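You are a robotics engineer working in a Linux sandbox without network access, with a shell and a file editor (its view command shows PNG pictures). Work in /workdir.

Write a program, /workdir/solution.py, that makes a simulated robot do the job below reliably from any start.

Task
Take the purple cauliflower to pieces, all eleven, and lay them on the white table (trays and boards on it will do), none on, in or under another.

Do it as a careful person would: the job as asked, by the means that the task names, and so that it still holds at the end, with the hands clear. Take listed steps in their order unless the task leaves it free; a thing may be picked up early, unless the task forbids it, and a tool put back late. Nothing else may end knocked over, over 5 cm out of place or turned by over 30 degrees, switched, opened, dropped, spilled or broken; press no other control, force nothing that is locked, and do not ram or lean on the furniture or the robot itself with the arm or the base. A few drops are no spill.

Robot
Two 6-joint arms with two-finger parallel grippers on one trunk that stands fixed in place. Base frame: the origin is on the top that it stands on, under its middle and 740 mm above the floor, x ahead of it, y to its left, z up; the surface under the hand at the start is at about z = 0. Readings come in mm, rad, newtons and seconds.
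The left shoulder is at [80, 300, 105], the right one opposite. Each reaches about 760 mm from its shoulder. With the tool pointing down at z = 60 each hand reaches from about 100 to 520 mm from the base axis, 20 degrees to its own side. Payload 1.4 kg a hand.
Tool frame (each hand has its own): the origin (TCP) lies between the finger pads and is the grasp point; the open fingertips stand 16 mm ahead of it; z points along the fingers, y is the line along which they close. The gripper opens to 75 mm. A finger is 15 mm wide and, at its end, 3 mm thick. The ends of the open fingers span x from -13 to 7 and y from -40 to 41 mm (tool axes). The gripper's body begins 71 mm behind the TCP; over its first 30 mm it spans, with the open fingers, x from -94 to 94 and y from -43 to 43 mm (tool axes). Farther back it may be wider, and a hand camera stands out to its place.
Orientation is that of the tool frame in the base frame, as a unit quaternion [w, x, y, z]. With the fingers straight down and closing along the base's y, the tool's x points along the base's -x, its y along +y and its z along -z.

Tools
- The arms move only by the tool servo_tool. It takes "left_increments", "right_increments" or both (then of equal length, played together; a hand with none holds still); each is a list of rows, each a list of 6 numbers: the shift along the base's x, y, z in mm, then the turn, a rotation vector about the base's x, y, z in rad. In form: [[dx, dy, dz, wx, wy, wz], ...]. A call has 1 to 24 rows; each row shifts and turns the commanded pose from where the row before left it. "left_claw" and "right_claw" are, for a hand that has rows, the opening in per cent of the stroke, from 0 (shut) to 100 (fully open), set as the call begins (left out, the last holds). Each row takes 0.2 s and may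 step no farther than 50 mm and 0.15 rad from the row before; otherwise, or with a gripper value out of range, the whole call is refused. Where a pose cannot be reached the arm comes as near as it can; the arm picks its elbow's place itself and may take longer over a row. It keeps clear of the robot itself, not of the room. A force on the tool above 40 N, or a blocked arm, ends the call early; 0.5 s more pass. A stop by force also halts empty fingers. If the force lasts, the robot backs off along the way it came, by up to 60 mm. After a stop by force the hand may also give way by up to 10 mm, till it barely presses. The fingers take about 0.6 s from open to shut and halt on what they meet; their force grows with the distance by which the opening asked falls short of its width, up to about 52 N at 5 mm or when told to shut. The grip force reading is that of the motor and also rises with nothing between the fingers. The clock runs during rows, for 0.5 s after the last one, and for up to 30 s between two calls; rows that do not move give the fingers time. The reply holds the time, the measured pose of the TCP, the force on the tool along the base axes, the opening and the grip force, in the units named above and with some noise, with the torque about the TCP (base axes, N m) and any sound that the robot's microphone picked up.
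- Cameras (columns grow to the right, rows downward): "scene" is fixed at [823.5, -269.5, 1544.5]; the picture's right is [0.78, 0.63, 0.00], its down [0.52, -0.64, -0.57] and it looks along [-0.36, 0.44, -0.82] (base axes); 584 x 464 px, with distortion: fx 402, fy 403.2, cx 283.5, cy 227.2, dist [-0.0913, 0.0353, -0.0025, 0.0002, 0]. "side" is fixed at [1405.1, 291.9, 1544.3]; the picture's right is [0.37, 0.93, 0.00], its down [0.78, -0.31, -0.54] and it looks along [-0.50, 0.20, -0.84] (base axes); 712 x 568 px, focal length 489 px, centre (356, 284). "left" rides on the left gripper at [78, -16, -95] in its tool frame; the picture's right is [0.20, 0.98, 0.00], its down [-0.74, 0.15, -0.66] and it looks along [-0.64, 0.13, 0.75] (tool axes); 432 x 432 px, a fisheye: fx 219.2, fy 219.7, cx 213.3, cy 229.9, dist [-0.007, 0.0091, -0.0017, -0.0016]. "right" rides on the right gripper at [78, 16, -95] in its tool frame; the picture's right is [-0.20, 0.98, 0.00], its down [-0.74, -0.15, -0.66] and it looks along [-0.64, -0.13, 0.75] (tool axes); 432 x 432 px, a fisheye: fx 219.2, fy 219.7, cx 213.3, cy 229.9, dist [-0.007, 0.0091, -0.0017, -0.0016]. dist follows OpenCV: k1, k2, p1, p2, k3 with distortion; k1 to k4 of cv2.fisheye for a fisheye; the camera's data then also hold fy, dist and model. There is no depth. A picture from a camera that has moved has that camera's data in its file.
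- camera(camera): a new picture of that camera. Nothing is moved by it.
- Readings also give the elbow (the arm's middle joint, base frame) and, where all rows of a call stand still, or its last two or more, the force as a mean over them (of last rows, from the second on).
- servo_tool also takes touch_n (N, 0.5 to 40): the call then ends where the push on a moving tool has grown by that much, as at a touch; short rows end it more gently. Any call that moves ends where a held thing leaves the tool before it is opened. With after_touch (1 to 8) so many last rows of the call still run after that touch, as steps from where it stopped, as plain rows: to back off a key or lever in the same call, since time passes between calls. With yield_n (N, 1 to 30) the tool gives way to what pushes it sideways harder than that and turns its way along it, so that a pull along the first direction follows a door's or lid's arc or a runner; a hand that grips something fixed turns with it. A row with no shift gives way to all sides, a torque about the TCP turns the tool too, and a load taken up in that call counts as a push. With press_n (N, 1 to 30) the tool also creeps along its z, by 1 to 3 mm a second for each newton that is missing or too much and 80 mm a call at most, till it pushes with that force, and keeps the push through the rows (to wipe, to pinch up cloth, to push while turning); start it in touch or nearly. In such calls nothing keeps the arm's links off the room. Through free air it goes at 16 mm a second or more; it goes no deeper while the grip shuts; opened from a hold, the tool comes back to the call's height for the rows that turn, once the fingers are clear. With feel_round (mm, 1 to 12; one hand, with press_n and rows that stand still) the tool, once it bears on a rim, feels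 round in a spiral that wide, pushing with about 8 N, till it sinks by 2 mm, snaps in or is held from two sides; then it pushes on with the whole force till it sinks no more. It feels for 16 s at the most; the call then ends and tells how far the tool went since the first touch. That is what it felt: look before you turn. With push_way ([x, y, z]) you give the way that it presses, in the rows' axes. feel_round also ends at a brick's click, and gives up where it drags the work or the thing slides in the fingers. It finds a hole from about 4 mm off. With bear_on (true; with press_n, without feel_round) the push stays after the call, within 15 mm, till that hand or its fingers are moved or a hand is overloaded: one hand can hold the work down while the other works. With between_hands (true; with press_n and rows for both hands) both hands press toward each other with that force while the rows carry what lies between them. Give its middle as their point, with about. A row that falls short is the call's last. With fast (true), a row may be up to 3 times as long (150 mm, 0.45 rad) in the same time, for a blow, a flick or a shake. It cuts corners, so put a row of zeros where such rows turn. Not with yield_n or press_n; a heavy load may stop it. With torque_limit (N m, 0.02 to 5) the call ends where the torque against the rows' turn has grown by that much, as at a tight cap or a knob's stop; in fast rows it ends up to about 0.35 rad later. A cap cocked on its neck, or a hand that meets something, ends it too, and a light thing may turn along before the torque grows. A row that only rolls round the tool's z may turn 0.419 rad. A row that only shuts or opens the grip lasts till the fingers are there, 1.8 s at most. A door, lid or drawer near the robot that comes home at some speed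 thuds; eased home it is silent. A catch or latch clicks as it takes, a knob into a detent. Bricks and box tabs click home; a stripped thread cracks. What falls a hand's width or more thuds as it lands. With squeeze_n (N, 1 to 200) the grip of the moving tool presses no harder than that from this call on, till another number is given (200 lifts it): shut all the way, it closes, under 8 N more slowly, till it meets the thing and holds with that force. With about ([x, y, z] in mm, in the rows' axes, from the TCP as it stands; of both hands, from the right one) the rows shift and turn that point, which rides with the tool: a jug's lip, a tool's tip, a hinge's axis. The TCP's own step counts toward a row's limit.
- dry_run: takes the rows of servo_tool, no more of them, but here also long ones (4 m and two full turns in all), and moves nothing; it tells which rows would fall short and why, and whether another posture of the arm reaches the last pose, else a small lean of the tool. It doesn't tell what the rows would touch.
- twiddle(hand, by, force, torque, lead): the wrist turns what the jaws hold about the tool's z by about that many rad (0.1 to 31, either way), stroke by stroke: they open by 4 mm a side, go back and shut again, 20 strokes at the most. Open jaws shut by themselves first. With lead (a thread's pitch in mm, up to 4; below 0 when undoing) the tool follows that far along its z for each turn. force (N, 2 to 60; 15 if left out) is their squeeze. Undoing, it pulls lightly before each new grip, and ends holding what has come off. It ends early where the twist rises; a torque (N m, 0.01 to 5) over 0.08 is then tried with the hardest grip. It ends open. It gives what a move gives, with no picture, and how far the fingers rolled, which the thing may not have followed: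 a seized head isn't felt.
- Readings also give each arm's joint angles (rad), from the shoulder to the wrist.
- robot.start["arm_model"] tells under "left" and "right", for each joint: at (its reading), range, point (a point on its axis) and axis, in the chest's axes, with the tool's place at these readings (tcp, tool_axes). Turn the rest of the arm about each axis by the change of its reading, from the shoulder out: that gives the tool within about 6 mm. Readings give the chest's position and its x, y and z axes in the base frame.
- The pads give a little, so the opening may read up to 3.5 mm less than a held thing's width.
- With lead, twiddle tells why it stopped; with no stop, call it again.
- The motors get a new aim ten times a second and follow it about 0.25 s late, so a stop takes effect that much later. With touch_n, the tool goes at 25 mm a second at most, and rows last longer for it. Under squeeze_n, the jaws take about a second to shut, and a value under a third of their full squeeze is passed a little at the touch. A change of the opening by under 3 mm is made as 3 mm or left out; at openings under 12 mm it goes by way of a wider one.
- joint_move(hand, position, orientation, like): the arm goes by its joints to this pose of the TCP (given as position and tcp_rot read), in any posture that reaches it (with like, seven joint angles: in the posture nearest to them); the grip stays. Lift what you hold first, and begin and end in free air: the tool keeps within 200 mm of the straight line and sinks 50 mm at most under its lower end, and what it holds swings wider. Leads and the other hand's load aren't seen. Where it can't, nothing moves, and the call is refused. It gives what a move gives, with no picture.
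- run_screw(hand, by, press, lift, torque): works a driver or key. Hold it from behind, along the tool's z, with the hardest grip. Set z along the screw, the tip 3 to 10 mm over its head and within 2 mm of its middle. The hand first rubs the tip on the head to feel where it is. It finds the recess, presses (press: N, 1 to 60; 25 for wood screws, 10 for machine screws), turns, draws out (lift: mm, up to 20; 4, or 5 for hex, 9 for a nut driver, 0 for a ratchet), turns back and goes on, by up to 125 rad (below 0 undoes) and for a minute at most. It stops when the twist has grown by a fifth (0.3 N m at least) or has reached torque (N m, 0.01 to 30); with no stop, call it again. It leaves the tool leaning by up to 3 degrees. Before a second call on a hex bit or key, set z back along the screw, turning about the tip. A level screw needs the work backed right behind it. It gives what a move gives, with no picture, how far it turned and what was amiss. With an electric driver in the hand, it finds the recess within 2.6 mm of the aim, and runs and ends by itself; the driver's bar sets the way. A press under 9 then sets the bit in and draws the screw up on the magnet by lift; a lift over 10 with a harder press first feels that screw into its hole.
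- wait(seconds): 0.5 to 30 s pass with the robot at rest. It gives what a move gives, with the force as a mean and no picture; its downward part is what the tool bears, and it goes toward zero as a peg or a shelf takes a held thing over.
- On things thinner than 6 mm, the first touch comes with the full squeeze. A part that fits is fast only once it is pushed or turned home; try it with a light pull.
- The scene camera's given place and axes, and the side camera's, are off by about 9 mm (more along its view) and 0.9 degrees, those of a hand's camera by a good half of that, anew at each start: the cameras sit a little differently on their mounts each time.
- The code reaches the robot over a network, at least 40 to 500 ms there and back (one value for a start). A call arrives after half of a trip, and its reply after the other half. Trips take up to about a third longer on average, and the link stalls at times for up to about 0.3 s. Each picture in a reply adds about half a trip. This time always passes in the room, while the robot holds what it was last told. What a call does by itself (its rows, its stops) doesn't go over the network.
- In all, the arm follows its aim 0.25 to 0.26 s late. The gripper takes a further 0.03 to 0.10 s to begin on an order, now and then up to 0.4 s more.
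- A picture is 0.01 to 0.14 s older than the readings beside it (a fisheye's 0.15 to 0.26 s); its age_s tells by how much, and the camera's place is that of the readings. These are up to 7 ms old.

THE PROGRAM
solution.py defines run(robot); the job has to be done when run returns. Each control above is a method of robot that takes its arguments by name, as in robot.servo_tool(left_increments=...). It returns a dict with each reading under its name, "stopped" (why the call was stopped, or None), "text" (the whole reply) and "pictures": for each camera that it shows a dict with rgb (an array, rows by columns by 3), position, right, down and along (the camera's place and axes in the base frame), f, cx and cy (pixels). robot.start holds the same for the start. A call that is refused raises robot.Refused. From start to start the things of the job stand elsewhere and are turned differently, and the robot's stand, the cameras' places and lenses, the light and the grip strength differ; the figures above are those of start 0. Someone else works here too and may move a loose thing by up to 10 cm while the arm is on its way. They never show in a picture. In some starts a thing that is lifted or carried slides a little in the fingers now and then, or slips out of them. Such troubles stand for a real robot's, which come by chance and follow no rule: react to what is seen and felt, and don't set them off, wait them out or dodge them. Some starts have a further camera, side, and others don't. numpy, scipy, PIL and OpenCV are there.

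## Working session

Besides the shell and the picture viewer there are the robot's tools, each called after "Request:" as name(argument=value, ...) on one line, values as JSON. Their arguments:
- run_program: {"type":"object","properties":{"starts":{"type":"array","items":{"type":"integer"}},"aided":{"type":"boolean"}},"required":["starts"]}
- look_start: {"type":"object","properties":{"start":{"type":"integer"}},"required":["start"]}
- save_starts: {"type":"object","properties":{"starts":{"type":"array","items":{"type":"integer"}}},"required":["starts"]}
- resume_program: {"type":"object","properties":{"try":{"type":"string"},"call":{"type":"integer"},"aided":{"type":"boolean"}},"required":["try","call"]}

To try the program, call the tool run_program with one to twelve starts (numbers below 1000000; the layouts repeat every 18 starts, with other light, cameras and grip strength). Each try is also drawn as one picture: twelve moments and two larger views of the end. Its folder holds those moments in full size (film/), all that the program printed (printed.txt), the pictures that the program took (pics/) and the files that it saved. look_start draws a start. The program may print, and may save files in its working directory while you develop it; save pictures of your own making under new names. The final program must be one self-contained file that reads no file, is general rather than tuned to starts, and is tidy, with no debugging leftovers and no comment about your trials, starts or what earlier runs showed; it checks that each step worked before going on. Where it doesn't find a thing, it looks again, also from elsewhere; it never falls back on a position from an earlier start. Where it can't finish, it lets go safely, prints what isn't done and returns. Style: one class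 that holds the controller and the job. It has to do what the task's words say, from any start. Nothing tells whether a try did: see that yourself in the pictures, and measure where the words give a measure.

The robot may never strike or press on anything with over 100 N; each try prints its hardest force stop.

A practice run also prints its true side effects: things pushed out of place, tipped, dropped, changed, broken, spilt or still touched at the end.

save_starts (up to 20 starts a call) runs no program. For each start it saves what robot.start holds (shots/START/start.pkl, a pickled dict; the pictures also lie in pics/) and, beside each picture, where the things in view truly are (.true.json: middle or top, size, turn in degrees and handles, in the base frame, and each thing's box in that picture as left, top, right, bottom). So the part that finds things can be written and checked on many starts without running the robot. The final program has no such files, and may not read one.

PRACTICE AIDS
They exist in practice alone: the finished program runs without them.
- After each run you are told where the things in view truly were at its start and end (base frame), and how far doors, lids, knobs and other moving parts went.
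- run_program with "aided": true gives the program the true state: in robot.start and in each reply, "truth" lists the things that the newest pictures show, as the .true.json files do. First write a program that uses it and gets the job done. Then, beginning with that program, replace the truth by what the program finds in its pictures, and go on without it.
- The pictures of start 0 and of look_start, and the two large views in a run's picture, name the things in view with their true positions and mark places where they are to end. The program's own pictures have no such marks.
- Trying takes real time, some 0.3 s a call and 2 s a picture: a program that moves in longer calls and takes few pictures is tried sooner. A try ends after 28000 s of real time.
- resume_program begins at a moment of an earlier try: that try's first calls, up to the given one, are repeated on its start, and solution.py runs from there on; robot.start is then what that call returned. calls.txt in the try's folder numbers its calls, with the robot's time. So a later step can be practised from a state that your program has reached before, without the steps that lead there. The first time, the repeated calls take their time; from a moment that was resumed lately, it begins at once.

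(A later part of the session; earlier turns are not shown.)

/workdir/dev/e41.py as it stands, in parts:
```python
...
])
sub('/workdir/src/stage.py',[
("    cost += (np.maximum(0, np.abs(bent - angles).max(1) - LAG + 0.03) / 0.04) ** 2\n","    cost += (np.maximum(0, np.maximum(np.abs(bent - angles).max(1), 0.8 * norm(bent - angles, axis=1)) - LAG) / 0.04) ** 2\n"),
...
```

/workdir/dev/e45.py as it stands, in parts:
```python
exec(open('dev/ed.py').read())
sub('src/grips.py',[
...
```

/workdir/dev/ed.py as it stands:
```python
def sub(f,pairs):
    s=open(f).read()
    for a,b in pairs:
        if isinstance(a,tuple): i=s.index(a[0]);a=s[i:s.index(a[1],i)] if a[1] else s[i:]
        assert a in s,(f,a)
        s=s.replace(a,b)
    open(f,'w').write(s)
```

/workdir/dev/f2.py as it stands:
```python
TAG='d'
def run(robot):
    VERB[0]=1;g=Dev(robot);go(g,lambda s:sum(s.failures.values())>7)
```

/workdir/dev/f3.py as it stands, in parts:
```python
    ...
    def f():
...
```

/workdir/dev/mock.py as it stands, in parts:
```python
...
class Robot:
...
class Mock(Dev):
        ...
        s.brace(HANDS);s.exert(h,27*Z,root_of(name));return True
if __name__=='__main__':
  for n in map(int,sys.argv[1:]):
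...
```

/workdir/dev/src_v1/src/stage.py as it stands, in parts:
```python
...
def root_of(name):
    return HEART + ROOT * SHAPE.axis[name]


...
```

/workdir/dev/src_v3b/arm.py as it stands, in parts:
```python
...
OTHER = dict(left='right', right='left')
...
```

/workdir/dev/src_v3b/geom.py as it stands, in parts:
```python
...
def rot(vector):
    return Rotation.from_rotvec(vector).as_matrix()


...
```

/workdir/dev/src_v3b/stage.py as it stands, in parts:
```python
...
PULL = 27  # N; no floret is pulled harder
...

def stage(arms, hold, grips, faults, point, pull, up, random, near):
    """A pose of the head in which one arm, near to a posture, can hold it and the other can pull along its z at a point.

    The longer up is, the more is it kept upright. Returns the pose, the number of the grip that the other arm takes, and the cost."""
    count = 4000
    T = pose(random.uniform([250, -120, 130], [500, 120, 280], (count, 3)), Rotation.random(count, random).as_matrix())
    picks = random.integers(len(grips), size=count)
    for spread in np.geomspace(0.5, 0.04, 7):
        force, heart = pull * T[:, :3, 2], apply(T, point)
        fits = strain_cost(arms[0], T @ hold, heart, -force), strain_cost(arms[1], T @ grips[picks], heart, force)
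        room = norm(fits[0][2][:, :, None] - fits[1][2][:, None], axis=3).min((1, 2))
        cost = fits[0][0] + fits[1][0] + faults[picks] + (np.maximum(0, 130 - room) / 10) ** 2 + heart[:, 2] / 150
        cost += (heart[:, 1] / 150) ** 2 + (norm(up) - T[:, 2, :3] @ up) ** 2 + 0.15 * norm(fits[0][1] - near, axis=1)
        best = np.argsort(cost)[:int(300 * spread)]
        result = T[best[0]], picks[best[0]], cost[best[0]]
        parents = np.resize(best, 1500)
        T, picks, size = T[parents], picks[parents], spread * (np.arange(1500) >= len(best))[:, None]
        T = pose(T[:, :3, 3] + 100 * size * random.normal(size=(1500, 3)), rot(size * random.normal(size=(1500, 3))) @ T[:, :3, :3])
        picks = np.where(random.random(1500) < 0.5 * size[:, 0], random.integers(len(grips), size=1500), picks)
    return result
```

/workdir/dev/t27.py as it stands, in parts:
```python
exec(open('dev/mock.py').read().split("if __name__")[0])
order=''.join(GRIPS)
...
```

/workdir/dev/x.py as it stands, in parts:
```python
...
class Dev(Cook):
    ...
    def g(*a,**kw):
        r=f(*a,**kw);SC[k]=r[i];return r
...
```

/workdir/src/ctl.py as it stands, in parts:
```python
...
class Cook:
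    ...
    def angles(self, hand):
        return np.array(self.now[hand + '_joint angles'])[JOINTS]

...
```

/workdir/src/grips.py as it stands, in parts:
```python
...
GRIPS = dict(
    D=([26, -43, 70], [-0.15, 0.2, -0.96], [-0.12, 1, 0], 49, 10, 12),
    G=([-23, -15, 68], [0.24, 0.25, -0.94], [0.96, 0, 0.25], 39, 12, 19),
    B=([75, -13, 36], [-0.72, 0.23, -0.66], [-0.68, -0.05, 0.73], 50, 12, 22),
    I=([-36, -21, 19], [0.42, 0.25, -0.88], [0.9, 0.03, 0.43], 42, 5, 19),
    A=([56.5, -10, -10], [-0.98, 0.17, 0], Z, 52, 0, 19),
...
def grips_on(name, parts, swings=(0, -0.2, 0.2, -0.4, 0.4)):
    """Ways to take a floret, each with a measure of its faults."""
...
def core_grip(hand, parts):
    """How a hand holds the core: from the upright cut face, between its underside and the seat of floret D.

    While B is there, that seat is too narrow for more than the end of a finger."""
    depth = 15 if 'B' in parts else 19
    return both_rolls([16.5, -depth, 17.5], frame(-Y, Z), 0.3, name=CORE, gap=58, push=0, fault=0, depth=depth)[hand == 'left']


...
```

```bash
cd /workdir && cat > dev/t37.py <<'E'
exec(open('dev/mock.py').read().split("if __name__")[0])
order=''.join(GRIPS)
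r=Robot(0);g=Mock(r)
src=open('src/stage.py').read()
src=src[src.index('def stage('):]
variants={'base':src,
 'big':src.replace('count = 4000','count = 16000').replace('1500','4000').replace('300 * spread','800 * spread'),
 'long':src.replace('count = 4000','count = 8000').replace('1500','3000').replace('0.04, 7','0.03, 12').replace('300 * spread','600 * spread'),
}
for name in sys.argv[1]:
  parts=order[order.index(name):]+'K'
  for holder in ['left']:
    grips=grips_on(name,parts);print(name,holder,end=': ')
    for k,v in variants.items():
        ns=dict(globals());exec(v,ns);t=time.time();cs=[]
        for seed in range(3):
            arms=[g.arm[holder],g.arm[OTHER[holder]]]
            T,i,c=ns['stage'](arms,core_grip(holder,parts).pose,np.array([x.pose for x in grips]),np.array([x.fault for x in grips]),root_of(name),PULL,Z,np.random.default_rng(seed),g.angles(holder))
            cs.append('%.1f(s%d)'%(c,grips[i].side))
        print(k,*cs,'%.1fs'%((time.time()-t)/3),end=' | ')
    print()
E
(python dev/t37.py IAC > tmp/a.txt &); python dev/t37.py FHJB; cat tmp/a.txt
```

```text
F left: base 17.5(s1) 17.3(s1) 16.7(s-1) 0.2s | big 13.3(s-1) 12.6(s-1) 13.2(s-1) 0.8s | long 17.1(s1) 17.1(s1) 13.1(s-1) 0.7s | 
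H left: base 7.6(s-1) 6.7(s-1) 7.6(s-1) 0.2s | big 7.1(s-1) 7.1(s-1) 6.9(s-1) 0.7s | long 6.6(s-1) 6.6(s-1) 6.7(s-1) 0.6s | 
J left: base 7.9(s-1) 7.5(s-1) 7.7(s-1) 0.2s | big 7.6(s-1) 7.6(s-1) 7.8(s-1) 0.7s | long 7.5(s-1) 7.4(s-1) 7.4(s-1) 0.7s | 
B left: base 6.0(s-1) 5.9(s-1) 6.0(s-1) 0.2s | big 5.9(s-1) 5.9(s-1) 5.9(s-1) 0.8s | long 5.9(s-1) 5.9(s-1) 5.9(s-1) 0.7s | 
I left: base 5.3(s1) 5.2(s1) 5.3(s1) 0.2s | big 5.2(s1) 5.1(s1) 5.3(s1) 0.8s | long 4.7(s1) 5.0(s1) 5.0(s1) 0.7s | 
A left: base 5.7(s1) 5.8(s1) 5.7(s1) 0.2s | big 5.4(s1) 5.6(s1) 5.6(s1) 0.8s | long 5.3(s1) 5.3(s1) 5.2(s1) 0.7s | 
C left: base 12.0(s-1) 11.5(s1) 11.9(s1) 0.2s | big 11.6(s1) 11.7(s1) 11.6(s1) 0.8s | long 11.4(s1) 11.4(s1) 11.4(s1) 0.7s | 
```

```bash
cd /workdir && python - <<'E'
exec(open('dev/ed.py').read())
sub('src/stage.py',[
("count = 4000","count, brood = 20000, 4000"),
("[250, -120, 130], [500, 120, 280]","[220, -120, 120], [500, 120, 380]"),
("0.04, 7","0.03, 10"),
("300 * spread","900 * spread"),
("np.resize(best, 1500)","np.resize(best, brood)"),
("np.arange(1500)","np.arange(brood)"),
("size * random.normal(size=(1500, 3)), rot(size * random.normal(size=(1500, 3)))","size * random.normal(size=(brood, 3)), rot(size * random.normal(size=(brood, 3)))"),
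("random.random(1500) < 0.5 * size[:, 0], random.integers(len(grips), size=1500)","random.random(brood) < 0.5 * size[:, 0], random.integers(len(grips), size=brood)"),
])
s=open('dev/t37.py').read()
a=s.index("variants=");b=s.index("for name in")
open('dev/t37.py','w').write(s[:a]+"variants={'base':src}\n"+s[b:].replace("['left']","['left','right']"))
E
(python dev/t37.py IACE > tmp/a.txt &); python dev/t37.py FHJBG; cat tmp/a.txt; bash dev/b.sh f2.py
```

```text
F left: base 12.6(s-1) 13.0(s-1) 12.6(s-1) 1.2s | 
F right: base 8.5(s-1) 8.5(s-1) 8.5(s-1) 1.1s | 
H left: base 6.6(s-1) 7.3(s-1) 6.7(s-1) 1.0s | 
H right: base 10.0(s-1) 10.0(s-1) 10.0(s-1) 1.1s | 
J left: base 7.6(s-1) 7.6(s-1) 7.6(s-1) 1.1s | 
J right: base 7.2(s-1) 7.3(s-1) 7.4(s-1) 1.1s | 
B left: base 5.9(s-1) 5.9(s-1) 5.9(s-1) 1.1s | 
B right: base 5.4(s-1) 5.7(s-1) 5.7(s-1) 1.1s | 
G left: base 5.2(s1) 5.2(s1) 5.2(s1) 1.1s | 
G right: base 5.0(s1) 4.8(s1) 5.0(s1) 1.1s | 
I left: base 5.0(s1) 5.1(s1) 5.0(s1) 1.2s | 
I right: base 5.2(s1) 5.2(s1) 5.2(s1) 1.1s | 
A left: base 5.3(s1) 5.3(s1) 5.4(s1) 1.1s | 
A right: base 6.1(s-1) 6.1(s-1) 6.1(s-1) 1.1s | 
C left: base 11.4(s1) 11.4(s1) 11.6(s1) 1.1s | 
C right: base 8.4(s-1) 8.4(s-1) 8.3(s-1) 1.1s | 
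E left: base 5.4(s-1) 5.8(s-1) 5.5(s-1) 1.1s | 
E right: base 5.5(s-1) 5.4(s-1) 5.5(s-1) 1.1s | 
```

Request:
run_program(starts=[54,55,56,57,58,59,60,61,62,63,64,65])

```text
start 54: the program ran to its end; ended at 876 s after 472 calls; force stops 0; side effects: none; picture: runs/136_start54/film.png
truly, at the start (base frame, mm): white table top [468.0, -45.0, 0.0], turned 0.0 degrees; purple cauliflower middle [436.0, 103.0, 31.0], turned 4.0 degrees; purple floret middle [498.0, 108.0, 30.0], turned 4.0 degrees; purple floret middle [487.0, 105.0, 55.0], turned 4.0 degrees; purple floret middle [488.0, 82.0, 33.0], turned 4.0 degrees; purple floret middle [461.0, 104.0, 71.0], turned 4.0 degrees; purple floret middle [467.0, 81.0, 56.0], turned 4.0 degrees; purple floret middle [464.0, 65.0, 32.0], turned 4.0 degrees; purple floret middle [435.0, 95.0, 67.0], turned 4.0 degrees; purple floret middle [438.0, 69.0, 38.0], turned 4.0 degrees; purple floret middle [417.0, 98.0, 55.0], turned 4.0 degrees; purple floret middle [419.0, 80.0, 35.0], turned 4.0 degrees; yellow parts board middle [458.0, 87.0, 6.0], turned -176.0 degrees
truly, at the end (base frame, mm): white table top [468.0, -45.0, 0.0], turned 0.0 degrees; purple cauliflower middle [497.0, -75.0, 9.0], turned -161.0 degrees; purple floret middle [492.0, 164.0, 23.0], turned 127.0 degrees; purple floret middle [295.0, 151.0, 27.0], turned -109.0 degrees; purple floret middle [237.0, 8.0, 15.0], turned -57.0 degrees; purple floret middle [456.0, 260.0, 13.0], turned -97.0 degrees; purple floret middle [372.0, 135.0, 28.0], turned -97.0 degrees; purple floret middle [183.0, 157.0, 13.0], turned 16.0 degrees; purple floret middle [354.0, 257.0, 26.0], turned -102.0 degrees; purple floret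 middle [472.0, 33.0, 25.0], turned -53.0 degrees; purple floret middle [561.0, 247.0, 14.0], turned -87.0 degrees; purple floret middle [296.0, 35.0, 8.0], turned 156.0 degrees; yellow parts board middle [459.0, 87.0, 6.0], turned -176.0 degrees

start 55: the program ran to its end; ended at 1104 s after 603 calls; force stops 0; side effects: cf core is still touched; picture: runs/136_start55/film.png
truly, at the start (base frame, mm): white table top [345.0, -31.0, 0.0], turned 90.0 degrees; purple cauliflower middle [187.0, -32.0, 31.0], turned 87.0 degrees; purple floret middle [191.0, 30.0, 30.0], turned 87.0 degrees; purple floret middle [191.0, 19.0, 55.0], turned 87.0 degrees; purple floret middle [214.0, 17.0, 33.0], turned 87.0 degrees; purple floret middle [189.0, -7.0, 71.0], turned 87.0 degrees; purple floret middle [213.0, -5.0, 56.0], turned 87.0 degrees; purple floret middle [228.0, -10.0, 32.0], turned 87.0 degrees; purple floret middle [194.0, -34.0, 67.0], turned 87.0 degrees; purple floret middle [221.0, -35.0, 38.0], turned 87.0 degrees; purple floret middle [189.0, -52.0, 55.0], turned 87.0 degrees; purple floret middle [208.0, -52.0, 35.0], turned 87.0 degrees; yellow parts board middle [206.0, -12.0, 6.0], turned -93.0 degrees
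truly, at the end (base frame, mm): white table top [345.0, -31.0, 0.0], turned 90.0 degrees; purple cauliflower middle [190.0, 2.0, 271.0], turned -4.0 degrees; purple floret middle [299.0, -190.0, 22.0], turned 161.0 degrees; purple floret middle [380.0, -229.0, 14.0], turned 176.0 degrees; purple floret middle [389.0, -130.0, 26.0], turned -165.0 degrees; purple floret middle [462.0, 262.0, 14.0], turned -179.0 degrees; purple floret middle [474.0, -61.0, 16.0], turned -40.0 degrees; purple floret middle [192.0, -32.0, 303.0], turned -4.0 degrees; purple floret middle [486.0, -254.0, 20.0], turned -77.0 degrees; purple floret middle [172.0, -23.0, 288.0], turned -4.0 degrees; purple floret middle [494.0, -130.0, 14.0], turned 164.0 degrees; purple floret middle [165.0, -14.0, 269.0], turned -4.0 degrees; yellow parts board middle [206.0, -12.0, 6.0], turned -93.0 degrees

start 56: the program ran to its end; ended at 1194 s after 659 calls; force stops 0; side effects: cf core is still touched; picture: runs/136_start56/film.png
truly, at the start (base frame, mm): white table top [345.0, -31.0, 0.0], turned 90.0 degrees; purple cauliflower middle [202.0, -36.0, 31.0], turned 114.0 degrees; purple floret middle [177.0, 21.0, 30.0], turned 114.0 degrees; purple floret middle [183.0, 11.0, 55.0], turned 114.0 degrees; purple floret middle [204.0, 20.0, 33.0], turned 114.0 degrees; purple floret middle [193.0, -13.0, 71.0], turned 114.0 degrees; purple floret middle [213.0, 0.0, 56.0], turned 114.0 degrees; purple floret middle [228.0, 3.0, 32.0], turned 114.0 degrees; purple floret middle [210.0, -35.0, 67.0], turned 114.0 degrees; purple floret middle [234.0, -23.0, 38.0], turned 114.0 degrees; purple floret middle [213.0, -52.0, 55.0], turned 114.0 degrees; purple floret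 middle [231.0, -44.0, 35.0], turned 114.0 degrees; yellow parts board middle [210.0, -9.0, 6.0], turned -66.0 degrees
truly, at the end (base frame, mm): white table top [345.0, -31.0, 0.0], turned 90.0 degrees; purple cauliflower middle [192.0, -14.0, 276.0], turned -11.0 degrees; purple floret middle [525.0, -124.0, 22.0], turned 159.0 degrees; purple floret middle [542.0, -218.0, 14.0], turned 168.0 degrees; purple floret middle [286.0, -31.0, 27.0], turned 68.0 degrees; purple floret middle [332.0, 177.0, 12.0], turned -174.0 degrees; purple floret middle [419.0, -140.0, 16.0], turned -66.0 degrees; purple floret middle [203.0, -54.0, 296.0], turned -11.0 degrees; purple floret middle [452.0, -255.0, 14.0], turned 123.0 degrees; purple floret middle [179.0, -43.0, 290.0], turned -11.0 degrees; purple floret middle [315.0, -181.0, 14.0], turned 167.0 degrees; purple floret middle [167.0, -30.0, 277.0], turned -11.0 degrees; yellow parts board middle [210.0, -9.0, 6.0], turned -66.0 degrees

start 57: the program ran to its end; ended at 1107 s after 559 calls; force stops 0; side effects: cf core is still touched; picture: runs/136_start57/film.png
truly, at the start (base frame, mm): white table top [345.0, 69.0, 0.0], turned 90.0 degrees; purple cauliflower middle [195.0, 64.0, 31.0], turned 93.0 degrees; purple floret middle [192.0, 126.0, 30.0], turned 93.0 degrees; purple floret middle [194.0, 115.0, 55.0], turned 93.0 degrees; purple floret middle [194.0, 89.0, 71.0], turned 93.0 degrees; purple floret middle [203.0, 62.0, 67.0], turned 93.0 degrees; purple floret middle [199.0, 44.0, 55.0], turned 93.0 degrees; yellow parts board middle [212.0, 85.0, 6.0], turned -87.0 degrees; grinding ring middle [310.0, 295.0, -231.0], turned -90.0 degrees; feed paddle middle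 [310.0, 215.0, -231.0], turned -90.0 degrees; blue parts board middle [305.0, 215.0, -231.0], turned -90.0 degrees; crank knob middle [305.0, -150.0, -222.0], turned 90.0 degrees; bearing wheel middle [220.0, 295.0, -233.0], turned -90.0 degrees; grinding cone middle [220.0, 215.0, -232.0], turned -90.0 degrees; catch drawer middle [235.0, 130.0, -222.0], turned -90.0 degrees; nut mill body middle [545.0, 75.0, -189.0], turned -90.0 degrees
truly, at the end (base frame, mm): white table top [345.0, 69.0, 0.0], turned 90.0 degrees; purple cauliflower middle [237.0, 7.0, 318.0], turned -14.0 degrees; purple floret middle [361.0, -127.0, 22.0], turned 165.0 degrees; purple floret middle [565.0, -210.0, 14.0], turned 100.0 degrees; purple floret middle [348.0, -50.0, 15.0], turned -168.0 degrees; purple floret middle [370.0, 190.0, 27.0], turned 162.0 degrees; purple floret middle [513.0, -131.0, 16.0], turned -57.0 degrees; purple floret middle [246.0, -35.0, 337.0], turned -14.0 degrees; purple floret middle [433.0, -226.0, 20.0], turned -78.0 degrees; purple floret middle [223.0, -22.0, 332.0], turned -14.0 degrees; purple floret middle [312.0, -211.0, 14.0], turned 149.0 degrees; purple floret middle [211.0, -8.0, 320.0], turned -14.0 degrees; yellow parts board middle [212.0, 85.0, 6.0], turned -87.0 degrees
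truly, parts that move: window handle turns from 0 (shut) to 90 (open) degrees: 0 at the start, 0 to 0 on the way, 0 at the end

start 58: the program ran to its end; ended at 1227 s after 681 calls; force stops 0; side effects: floret p6 broken; cf core is still touched; picture: runs/136_start58/film.png
truly, at the start (base frame, mm): white table top [345.0, -31.0, 0.0], turned 90.0 degrees; purple cauliflower middle [179.0, -9.0, 31.0], turned 85.0 degrees; purple floret middle [184.0, 53.0, 30.0], turned 85.0 degrees; purple floret middle [184.0, 41.0, 55.0], turned 85.0 degrees; purple floret middle [207.0, 39.0, 33.0], turned 85.0 degrees; purple floret middle [181.0, 16.0, 71.0], turned 85.0 degrees; purple floret middle [205.0, 17.0, 56.0], turned 85.0 degrees; purple floret middle [220.0, 12.0, 32.0], turned 85.0 degrees; purple floret middle [186.0, -12.0, 67.0], turned 85.0 degrees; purple floret middle [213.0, -13.0, 38.0], turned 85.0 degrees; purple floret middle [180.0, -29.0, 55.0], turned 85.0 degrees; purple floret middle [199.0, -30.0, 35.0], turned 85.0 degrees; yellow parts board middle [198.0, 10.0, 6.0], turned -95.0 degrees
truly, at the end (base frame, mm): white table top [345.0, -31.0, 0.0], turned 90.0 degrees; purple cauliflower middle [72.0, 24.0, 259.0], turned -19.0 degrees; purple floret middle [532.0, -92.0, 22.0], turned 161.0 degrees; purple floret middle [343.0, -192.0, 14.0], turned 146.0 degrees; purple floret middle [236.0, -189.0, 15.0], turned -142.0 degrees; purple floret middle [271.0, 200.0, 14.0], turned 154.0 degrees; purple floret middle [407.0, -132.0, 16.0], turned -35.0 degrees; purple floret middle [80.0, -19.0, 275.0], turned -19.0 degrees; purple floret middle [449.0, -250.0, 20.0], turned -76.0 degrees; purple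 floret middle [57.0, -5.0, 273.0], turned -19.0 degrees; purple floret middle [540.0, -229.0, 14.0], turned 149.0 degrees; purple floret middle [46.0, 11.0, 262.0], turned -19.0 degrees; yellow parts board middle [198.0, 10.0, 6.0], turned -95.0 degrees
truly, parts that move: window handle turns from 0 (shut) to 90 (open) degrees: 0 at the start, 0 to 0 on the way, 0 at the end

start 59: the program ran to its end; ended at 1171 s after 654 calls; force stops 0; side effects: floret p6 broken; picture: runs/136_start59/film.png
truly, at the start (base frame, mm): white table top [345.0, -131.0, 0.0], turned 90.0 degrees; purple cauliflower middle [193.0, -142.0, 31.0], turned 93.0 degrees; purple floret middle [189.0, -81.0, 30.0], turned 93.0 degrees; purple floret middle [192.0, -92.0, 55.0], turned 93.0 degrees; purple floret middle [215.0, -91.0, 33.0], turned 93.0 degrees; purple floret middle [192.0, -118.0, 71.0], turned 93.0 degrees; purple floret middle [216.0, -113.0, 56.0], turned 93.0 degrees; purple floret middle [231.0, -116.0, 32.0], turned 93.0 degrees; purple floret middle [200.0, -144.0, 67.0], turned 93.0 degrees; purple floret middle [227.0, -142.0, 38.0], turned 93.0 degrees; purple floret middle [197.0, -162.0, 55.0], turned 93.0 degrees; purple floret middle [216.0, -161.0, 35.0], turned 93.0 degrees; yellow parts board middle [210.0, -121.0, 6.0], turned -87.0 degrees; crank knob middle [305.0, -350.0, -222.0], turned 90.0 degrees; green hopper middle [395.0, -240.0, -220.0], turned -90.0 degrees; crank nut middle [400.0, -365.0, -234.0], turned 90.0 degrees
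truly, at the end (base frame, mm): white table top [345.0, -131.0, 0.0], turned 90.0 degrees; purple cauliflower middle [571.0, 206.0, 8.0], turned -20.0 degrees; purple floret middle [475.0, -139.0, 22.0], turned 160.0 degrees; purple floret middle [429.0, -246.0, 27.0], turned -64.0 degrees; purple floret middle [444.0, 258.0, 14.0], turned 165.0 degrees; purple floret middle [444.0, -59.0, 16.0], turned -49.0 degrees; purple floret middle [260.0, -200.0, 39.0], turned 28.0 degrees; purple floret middle [515.0, -294.0, 14.0], turned 115.0 degrees; purple floret middle [64.0, -169.0, 13.0], turned -98.0 degrees; purple floret middle [114.0, 65.0, 22.0], turned 108.0 degrees; purple floret middle [273.0, 99.0, 8.0], turned -92.0 degrees; yellow parts board middle [210.0, -121.0, 6.0], turned -87.0 degrees

start 60: the program ran to its end; ended at 795 s after 423 calls; force stops 0; side effects: cf core is still touched; picture: runs/136_start60/film.png
truly, at the start (base frame, mm): white table top [345.0, -31.0, 0.0], turned 90.0 degrees; purple cauliflower middle [203.0, 1.0, 31.0], turned 100.0 degrees; purple floret middle [192.0, 62.0, 30.0], turned 100.0 degrees; purple floret middle [195.0, 51.0, 55.0], turned 100.0 degrees; purple floret middle [218.0, 54.0, 33.0], turned 100.0 degrees; purple floret middle [199.0, 25.0, 71.0], turned 100.0 degrees; purple floret middle [222.0, 33.0, 56.0], turned 100.0 degrees; purple floret middle [237.0, 32.0, 32.0], turned 100.0 degrees; purple floret middle [210.0, 0.0, 67.0], turned 100.0 degrees; purple floret middle [237.0, 6.0, 38.0], turned 100.0 degrees; purple floret middle [209.0, -18.0, 55.0], turned 100.0 degrees; purple floret middle [228.0, -14.0, 35.0], turned 100.0 degrees; yellow parts board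 middle [217.0, 24.0, 6.0], turned -80.0 degrees
truly, at the end (base frame, mm): white table top [345.0, -31.0, 0.0], turned 90.0 degrees; purple cauliflower middle [279.0, -9.0, 105.0], turned -8.0 degrees; purple floret middle [405.0, -142.0, 22.0], turned 157.0 degrees; purple floret middle [341.0, -212.0, 14.0], turned 105.0 degrees; purple floret middle [236.0, -49.0, 27.0], turned 115.0 degrees; purple floret middle [337.0, 157.0, 14.0], turned 154.0 degrees; purple floret middle [499.0, -107.0, 16.0], turned -71.0 degrees; purple floret middle [298.0, -51.0, 110.0], turned -8.0 degrees; purple floret middle [442.0, -248.0, 20.0], turned -78.0 degrees; purple floret middle [274.0, -42.0, 117.0], turned -8.0 degrees; purple floret middle [566.0, -210.0, 21.0], turned 94.0 degrees; purple floret middle [257.0, -28.0, 113.0], turned -8.0 degrees; yellow parts board middle [217.0, 24.0, 6.0], turned -80.0 degrees
truly, parts that move: window handle turns from 0 (shut) to 90 (open) degrees: 0 at the start, 0 to 0 on the way, 0 at the end

start 61: the program ran to its end; ended at 1187 s after 548 calls; force stops 2, the hardest at 43 N; side effects: cf core is still touched; picture: runs/136_start61/film.png
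truly, at the start (base frame, mm): white table top [345.0, 19.0, 0.0], turned 90.0 degrees; purple cauliflower middle [177.0, 43.0, 31.0], turned 83.0 degrees; purple floret middle [185.0, 105.0, 30.0], turned 83.0 degrees; purple floret middle [185.0, 94.0, 55.0], turned 83.0 degrees; purple floret middle [208.0, 90.0, 33.0], turned 83.0 degrees; purple floret middle [181.0, 68.0, 71.0], turned 83.0 degrees; purple floret middle [205.0, 69.0, 56.0], turned 83.0 degrees; purple floret middle [220.0, 63.0, 32.0], turned 83.0 degrees; purple floret middle [185.0, 40.0, 67.0], turned 83.0 degrees; purple floret middle [211.0, 38.0, 38.0], turned 83.0 degrees; purple floret middle [178.0, 23.0, 55.0], turned 83.0 degrees; purple floret middle [197.0, 21.0, 35.0], turned 83.0 degrees; yellow parts board middle [198.0, 62.0, 6.0], turned -97.0 degrees; grinding ring middle [310.0, 245.0, -231.0], turned -90.0 degrees; crank knob middle [305.0, -200.0, -222.0], turned 90.0 degrees; thumb nut middle [400.0, 160.0, -234.0], turned 90.0 degrees
truly, at the end (base frame, mm): white table top [345.0, 19.0, 0.0], turned 90.0 degrees; purple cauliflower middle [239.0, -9.0, 234.0], turned -21.0 degrees; purple floret middle [435.0, -124.0, 22.0], turned 164.0 degrees; purple floret middle [528.0, -229.0, 14.0], turned 150.0 degrees; purple floret middle [290.0, -114.0, 26.0], turned -147.0 degrees; purple floret middle [342.0, 168.0, 14.0], turned 155.0 degrees; purple floret middle [307.0, -79.0, 16.0], turned -89.0 degrees; purple floret middle [242.0, -48.0, 259.0], turned -21.0 degrees; purple floret middle [429.0, -235.0, 20.0], turned -69.0 degrees; purple floret middle [221.0, -32.0, 253.0], turned -21.0 degrees; purple floret middle [292.0, -205.0, 14.0], turned 156.0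 degrees; purple floret middle [211.0, -19.0, 238.0], turned -21.0 degrees; yellow parts board middle [198.0, 62.0, 6.0], turned -97.0 degrees

start 62: the program ran to its end; ended at 1190 s after 561 calls; force stops 0; side effects: floret p6 broken; picture: runs/136_start62/film.png
truly, at the start (base frame, mm): white table top [345.0, -131.0, 0.0], turned 90.0 degrees; purple cauliflower middle [199.0, -155.0, 31.0], turned 91.0 degrees; purple floret middle [198.0, -93.0, 30.0], turned 91.0 degrees; purple floret middle [199.0, -104.0, 55.0], turned 91.0 degrees; purple floret middle [222.0, -104.0, 33.0], turned 91.0 degrees; purple floret middle [199.0, -130.0, 71.0], turned 91.0 degrees; purple floret middle [223.0, -126.0, 56.0], turned 91.0 degrees; purple floret middle [238.0, -129.0, 32.0], turned 91.0 degrees; purple floret middle [207.0, -157.0, 67.0], turned 91.0 degrees; purple floret middle [233.0, -155.0, 38.0], turned 91.0 degrees; purple floret middle [203.0, -174.0, 55.0], turned 91.0 degrees; yellow parts board middle [217.0, -134.0, 6.0], turned -89.0 degrees; crank knob middle [305.0, -350.0, -222.0], turned 90.0 degrees; green hopper middle [395.0, -240.0, -220.0], turned -90.0 degrees; crank nut middle [400.0, -365.0, -234.0], turned 90.0 degrees; blue parts board middle [305.0, -265.0, -244.0], turned -90.0 degrees
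truly, at the end (base frame, mm): white table top [345.0, -131.0, 0.0], turned 90.0 degrees; purple cauliflower middle [547.0, -233.0, 8.0], turned -172.0 degrees; purple floret middle [465.0, 181.0, 11.0], turned 132.0 degrees; purple floret middle [556.0, 286.0, 14.0], turned 96.0 degrees; purple floret middle [239.0, 153.0, 15.0], turned 151.0 degrees; purple floret middle [404.0, -245.0, 27.0], turned -175.0 degrees; purple floret middle [335.0, 174.0, 15.0], turned -49.0 degrees; purple floret middle [717.0, 206.0, 21.0], turned -155.0 degrees; purple floret middle [428.0, 227.0, 14.0], turned 104.0 degrees; purple floret middle [497.0, -14.0, 13.0], turned -23.0 degrees; purple floret middle [334.0, 240.0, 21.0], turned -103.0 degrees; purple floret middle [397.0, 92.0, 20.0], turned -16.0 degrees; yellow parts board middle [217.0, -134.0, 6.0], turned -89.0 degrees

start 63: the program ran to its end; ended at 1197 s after 647 calls; force stops 0; side effects: none; picture: runs/136_start63/film.png
truly, at the start (base frame, mm): white table top [345.0, -31.0, 0.0], turned 90.0 degrees; purple cauliflower middle [183.0, -66.0, 31.0], turned 92.0 degrees; purple floret middle [181.0, -4.0, 30.0], turned 92.0 degrees; purple floret middle [183.0, -15.0, 55.0], turned 92.0 degrees; purple floret middle [206.0, -15.0, 33.0], turned 92.0 degrees; purple floret middle [183.0, -41.0, 71.0], turned 92.0 degrees; purple floret middle [206.0, -37.0, 56.0], turned 92.0 degrees; purple floret middle [222.0, -40.0, 32.0], turned 92.0 degrees; purple floret middle [191.0, -68.0, 67.0], turned 92.0 degrees; purple floret middle [218.0, -66.0, 38.0], turned 92.0 degrees; purple floret middle [187.0, -86.0, 55.0], turned 92.0 degrees; purple floret middle [206.0, -85.0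, 35.0], turned 92.0 degrees; yellow parts board middle [200.0, -45.0, 6.0], turned -88.0 degrees
truly, at the end (base frame, mm): white table top [345.0, -31.0, 0.0], turned 90.0 degrees; purple cauliflower middle [144.0, -78.0, 35.0], turned -16.0 degrees; purple floret middle [305.0, -246.0, 22.0], turned 148.0 degrees; purple floret middle [393.0, -189.0, 14.0], turned 126.0 degrees; purple floret middle [356.0, -99.0, 15.0], turned 53.0 degrees; purple floret middle [471.0, 261.0, 14.0], turned -163.0 degrees; purple floret middle [548.0, -174.0, 17.0], turned -71.0 degrees; purple floret middle [177.0, -48.0, 46.0], turned -16.0 degrees; purple floret middle [505.0, -280.0, 14.0], turned 114.0 degrees; purple floret middle [152.0, -44.0, 36.0], turned -16.0 degrees; purple floret middle [466.0, -135.0, 14.0], turned -52.0 degrees; purple floret middle [131.0, -51.0, 35.0], turned -16.0 degrees; yellow parts board middle [200.0, -45.0, 6.0], turned -88.0 degrees

start 64: the program ran to its end; ended at 1518 s after 805 calls; force stops 0; side effects: floret p6 broken; picture: runs/136_start64/film.png
truly, at the start (base frame, mm): white table top [345.0, -31.0, 0.0], turned 90.0 degrees; purple cauliflower middle [195.0, -7.0, 31.0], turned 92.0 degrees; purple floret middle [195.0, 43.0, 55.0], turned 92.0 degrees; purple floret middle [195.0, 17.0, 71.0], turned 92.0 degrees; purple floret middle [218.0, 22.0, 56.0], turned 92.0 degrees; purple floret middle [234.0, 18.0, 32.0], turned 92.0 degrees; purple floret middle [202.0, -9.0, 67.0], turned 92.0 degrees; purple floret middle [229.0, -7.0, 38.0], turned 92.0 degrees; purple floret middle [199.0, -27.0, 55.0], turned 92.0 degrees; purple floret middle [218.0, -26.0, 35.0], turned 92.0 degrees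; yellow parts board middle [212.0, 14.0, 6.0], turned -88.0 degrees
truly, at the end (base frame, mm): purple cauliflower middle [405.0, 249.0, 9.0], turned -11.0 degrees; purple floret middle [435.0, -134.0, 22.0], turned 157.0 degrees; purple floret middle [356.0, -197.0, 27.0], turned -57.0 degrees; purple floret middle [296.0, 172.0, 27.0], turned 147.0 degrees; purple floret middle [266.0, -181.0, 16.0], turned -24.0 degrees; purple floret middle [-1.0, 83.0, 13.0], turned -38.0 degrees; purple floret middle [446.0, -244.0, 20.0], turned -76.0 degrees; purple floret middle [340.0, 80.0, 16.0], turned -142.0 degrees; purple floret middle [519.0, -160.0, 14.0], turned 150.0 degrees; purple floret middle [266.0, -37.0, 32.0], turned 66.0 degrees; yellow parts board middle [212.0, 14.0, 6.0], turned -88.0 degrees
truly, parts that move: window handle turns from 0 (shut) to 90 (open) degrees: 0 at the start, 0 to 0 on the way, 0 at the end

start 65: the program ran to its end; ended at 923 s after 486 calls; force stops 0; side effects: none; picture: runs/136_start65/film.png
truly, at the start (base frame, mm): white table top [345.0, 19.0, 0.0], turned 90.0 degrees; purple floret middle [197.0, 115.0, 30.0], turned 78.0 degrees; purple floret middle [196.0, 104.0, 55.0], turned 78.0 degrees; purple floret middle [218.0, 98.0, 33.0], turned 78.0 degrees; purple floret middle [189.0, 79.0, 71.0], turned 78.0 degrees; purple floret middle [213.0, 77.0, 56.0], turned 78.0 degrees; purple floret middle [227.0, 70.0, 32.0], turned 78.0 degrees; purple floret middle [190.0, 51.0, 67.0], turned 78.0 degrees; purple floret middle [217.0, 46.0, 38.0], turned 78.0 degrees; purple floret middle [182.0, 35.0, 55.0], turned 78.0 degrees; purple floret middle [201.0, 31.0, 35.0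], turned 78.0 degrees; yellow parts board middle [206.0, 71.0, 6.0], turned -102.0 degrees
truly, at the end (base frame, mm): white table top [345.0, 19.0, 0.0], turned 90.0 degrees; purple cauliflower middle [431.0, 233.0, 9.0], turned -7.0 degrees; purple floret middle [391.0, -141.0, 22.0], turned 162.0 degrees; purple floret middle [341.0, -234.0, 14.0], turned 109.0 degrees; purple floret middle [269.0, -153.0, 26.0], turned -162.0 degrees; purple floret middle [314.0, 221.0, 27.0], turned 168.0 degrees; purple floret middle [381.0, -55.0, 16.0], turned -24.0 degrees; purple floret middle [478.0, -70.0, 13.0], turned 94.0 degrees; purple floret middle [444.0, -268.0, 14.0], turned 128.0 degrees; purple floret middle [244.0, -228.0, 19.0], turned 11.0 degrees; purple floret middle [537.0, -184.0, 14.0], turned 151.0 degrees; purple floret middle [219.0, -82.0, 20.0], turned 65.0 degrees; yellow parts board middle [205.0, 71.0, 6.0], turned -102.0 degrees
truly, parts that move: window handle turns from 0 (shut) to 90 (open) degrees: 0 at the start, 0 to 0 on the way, 0 at the end
```

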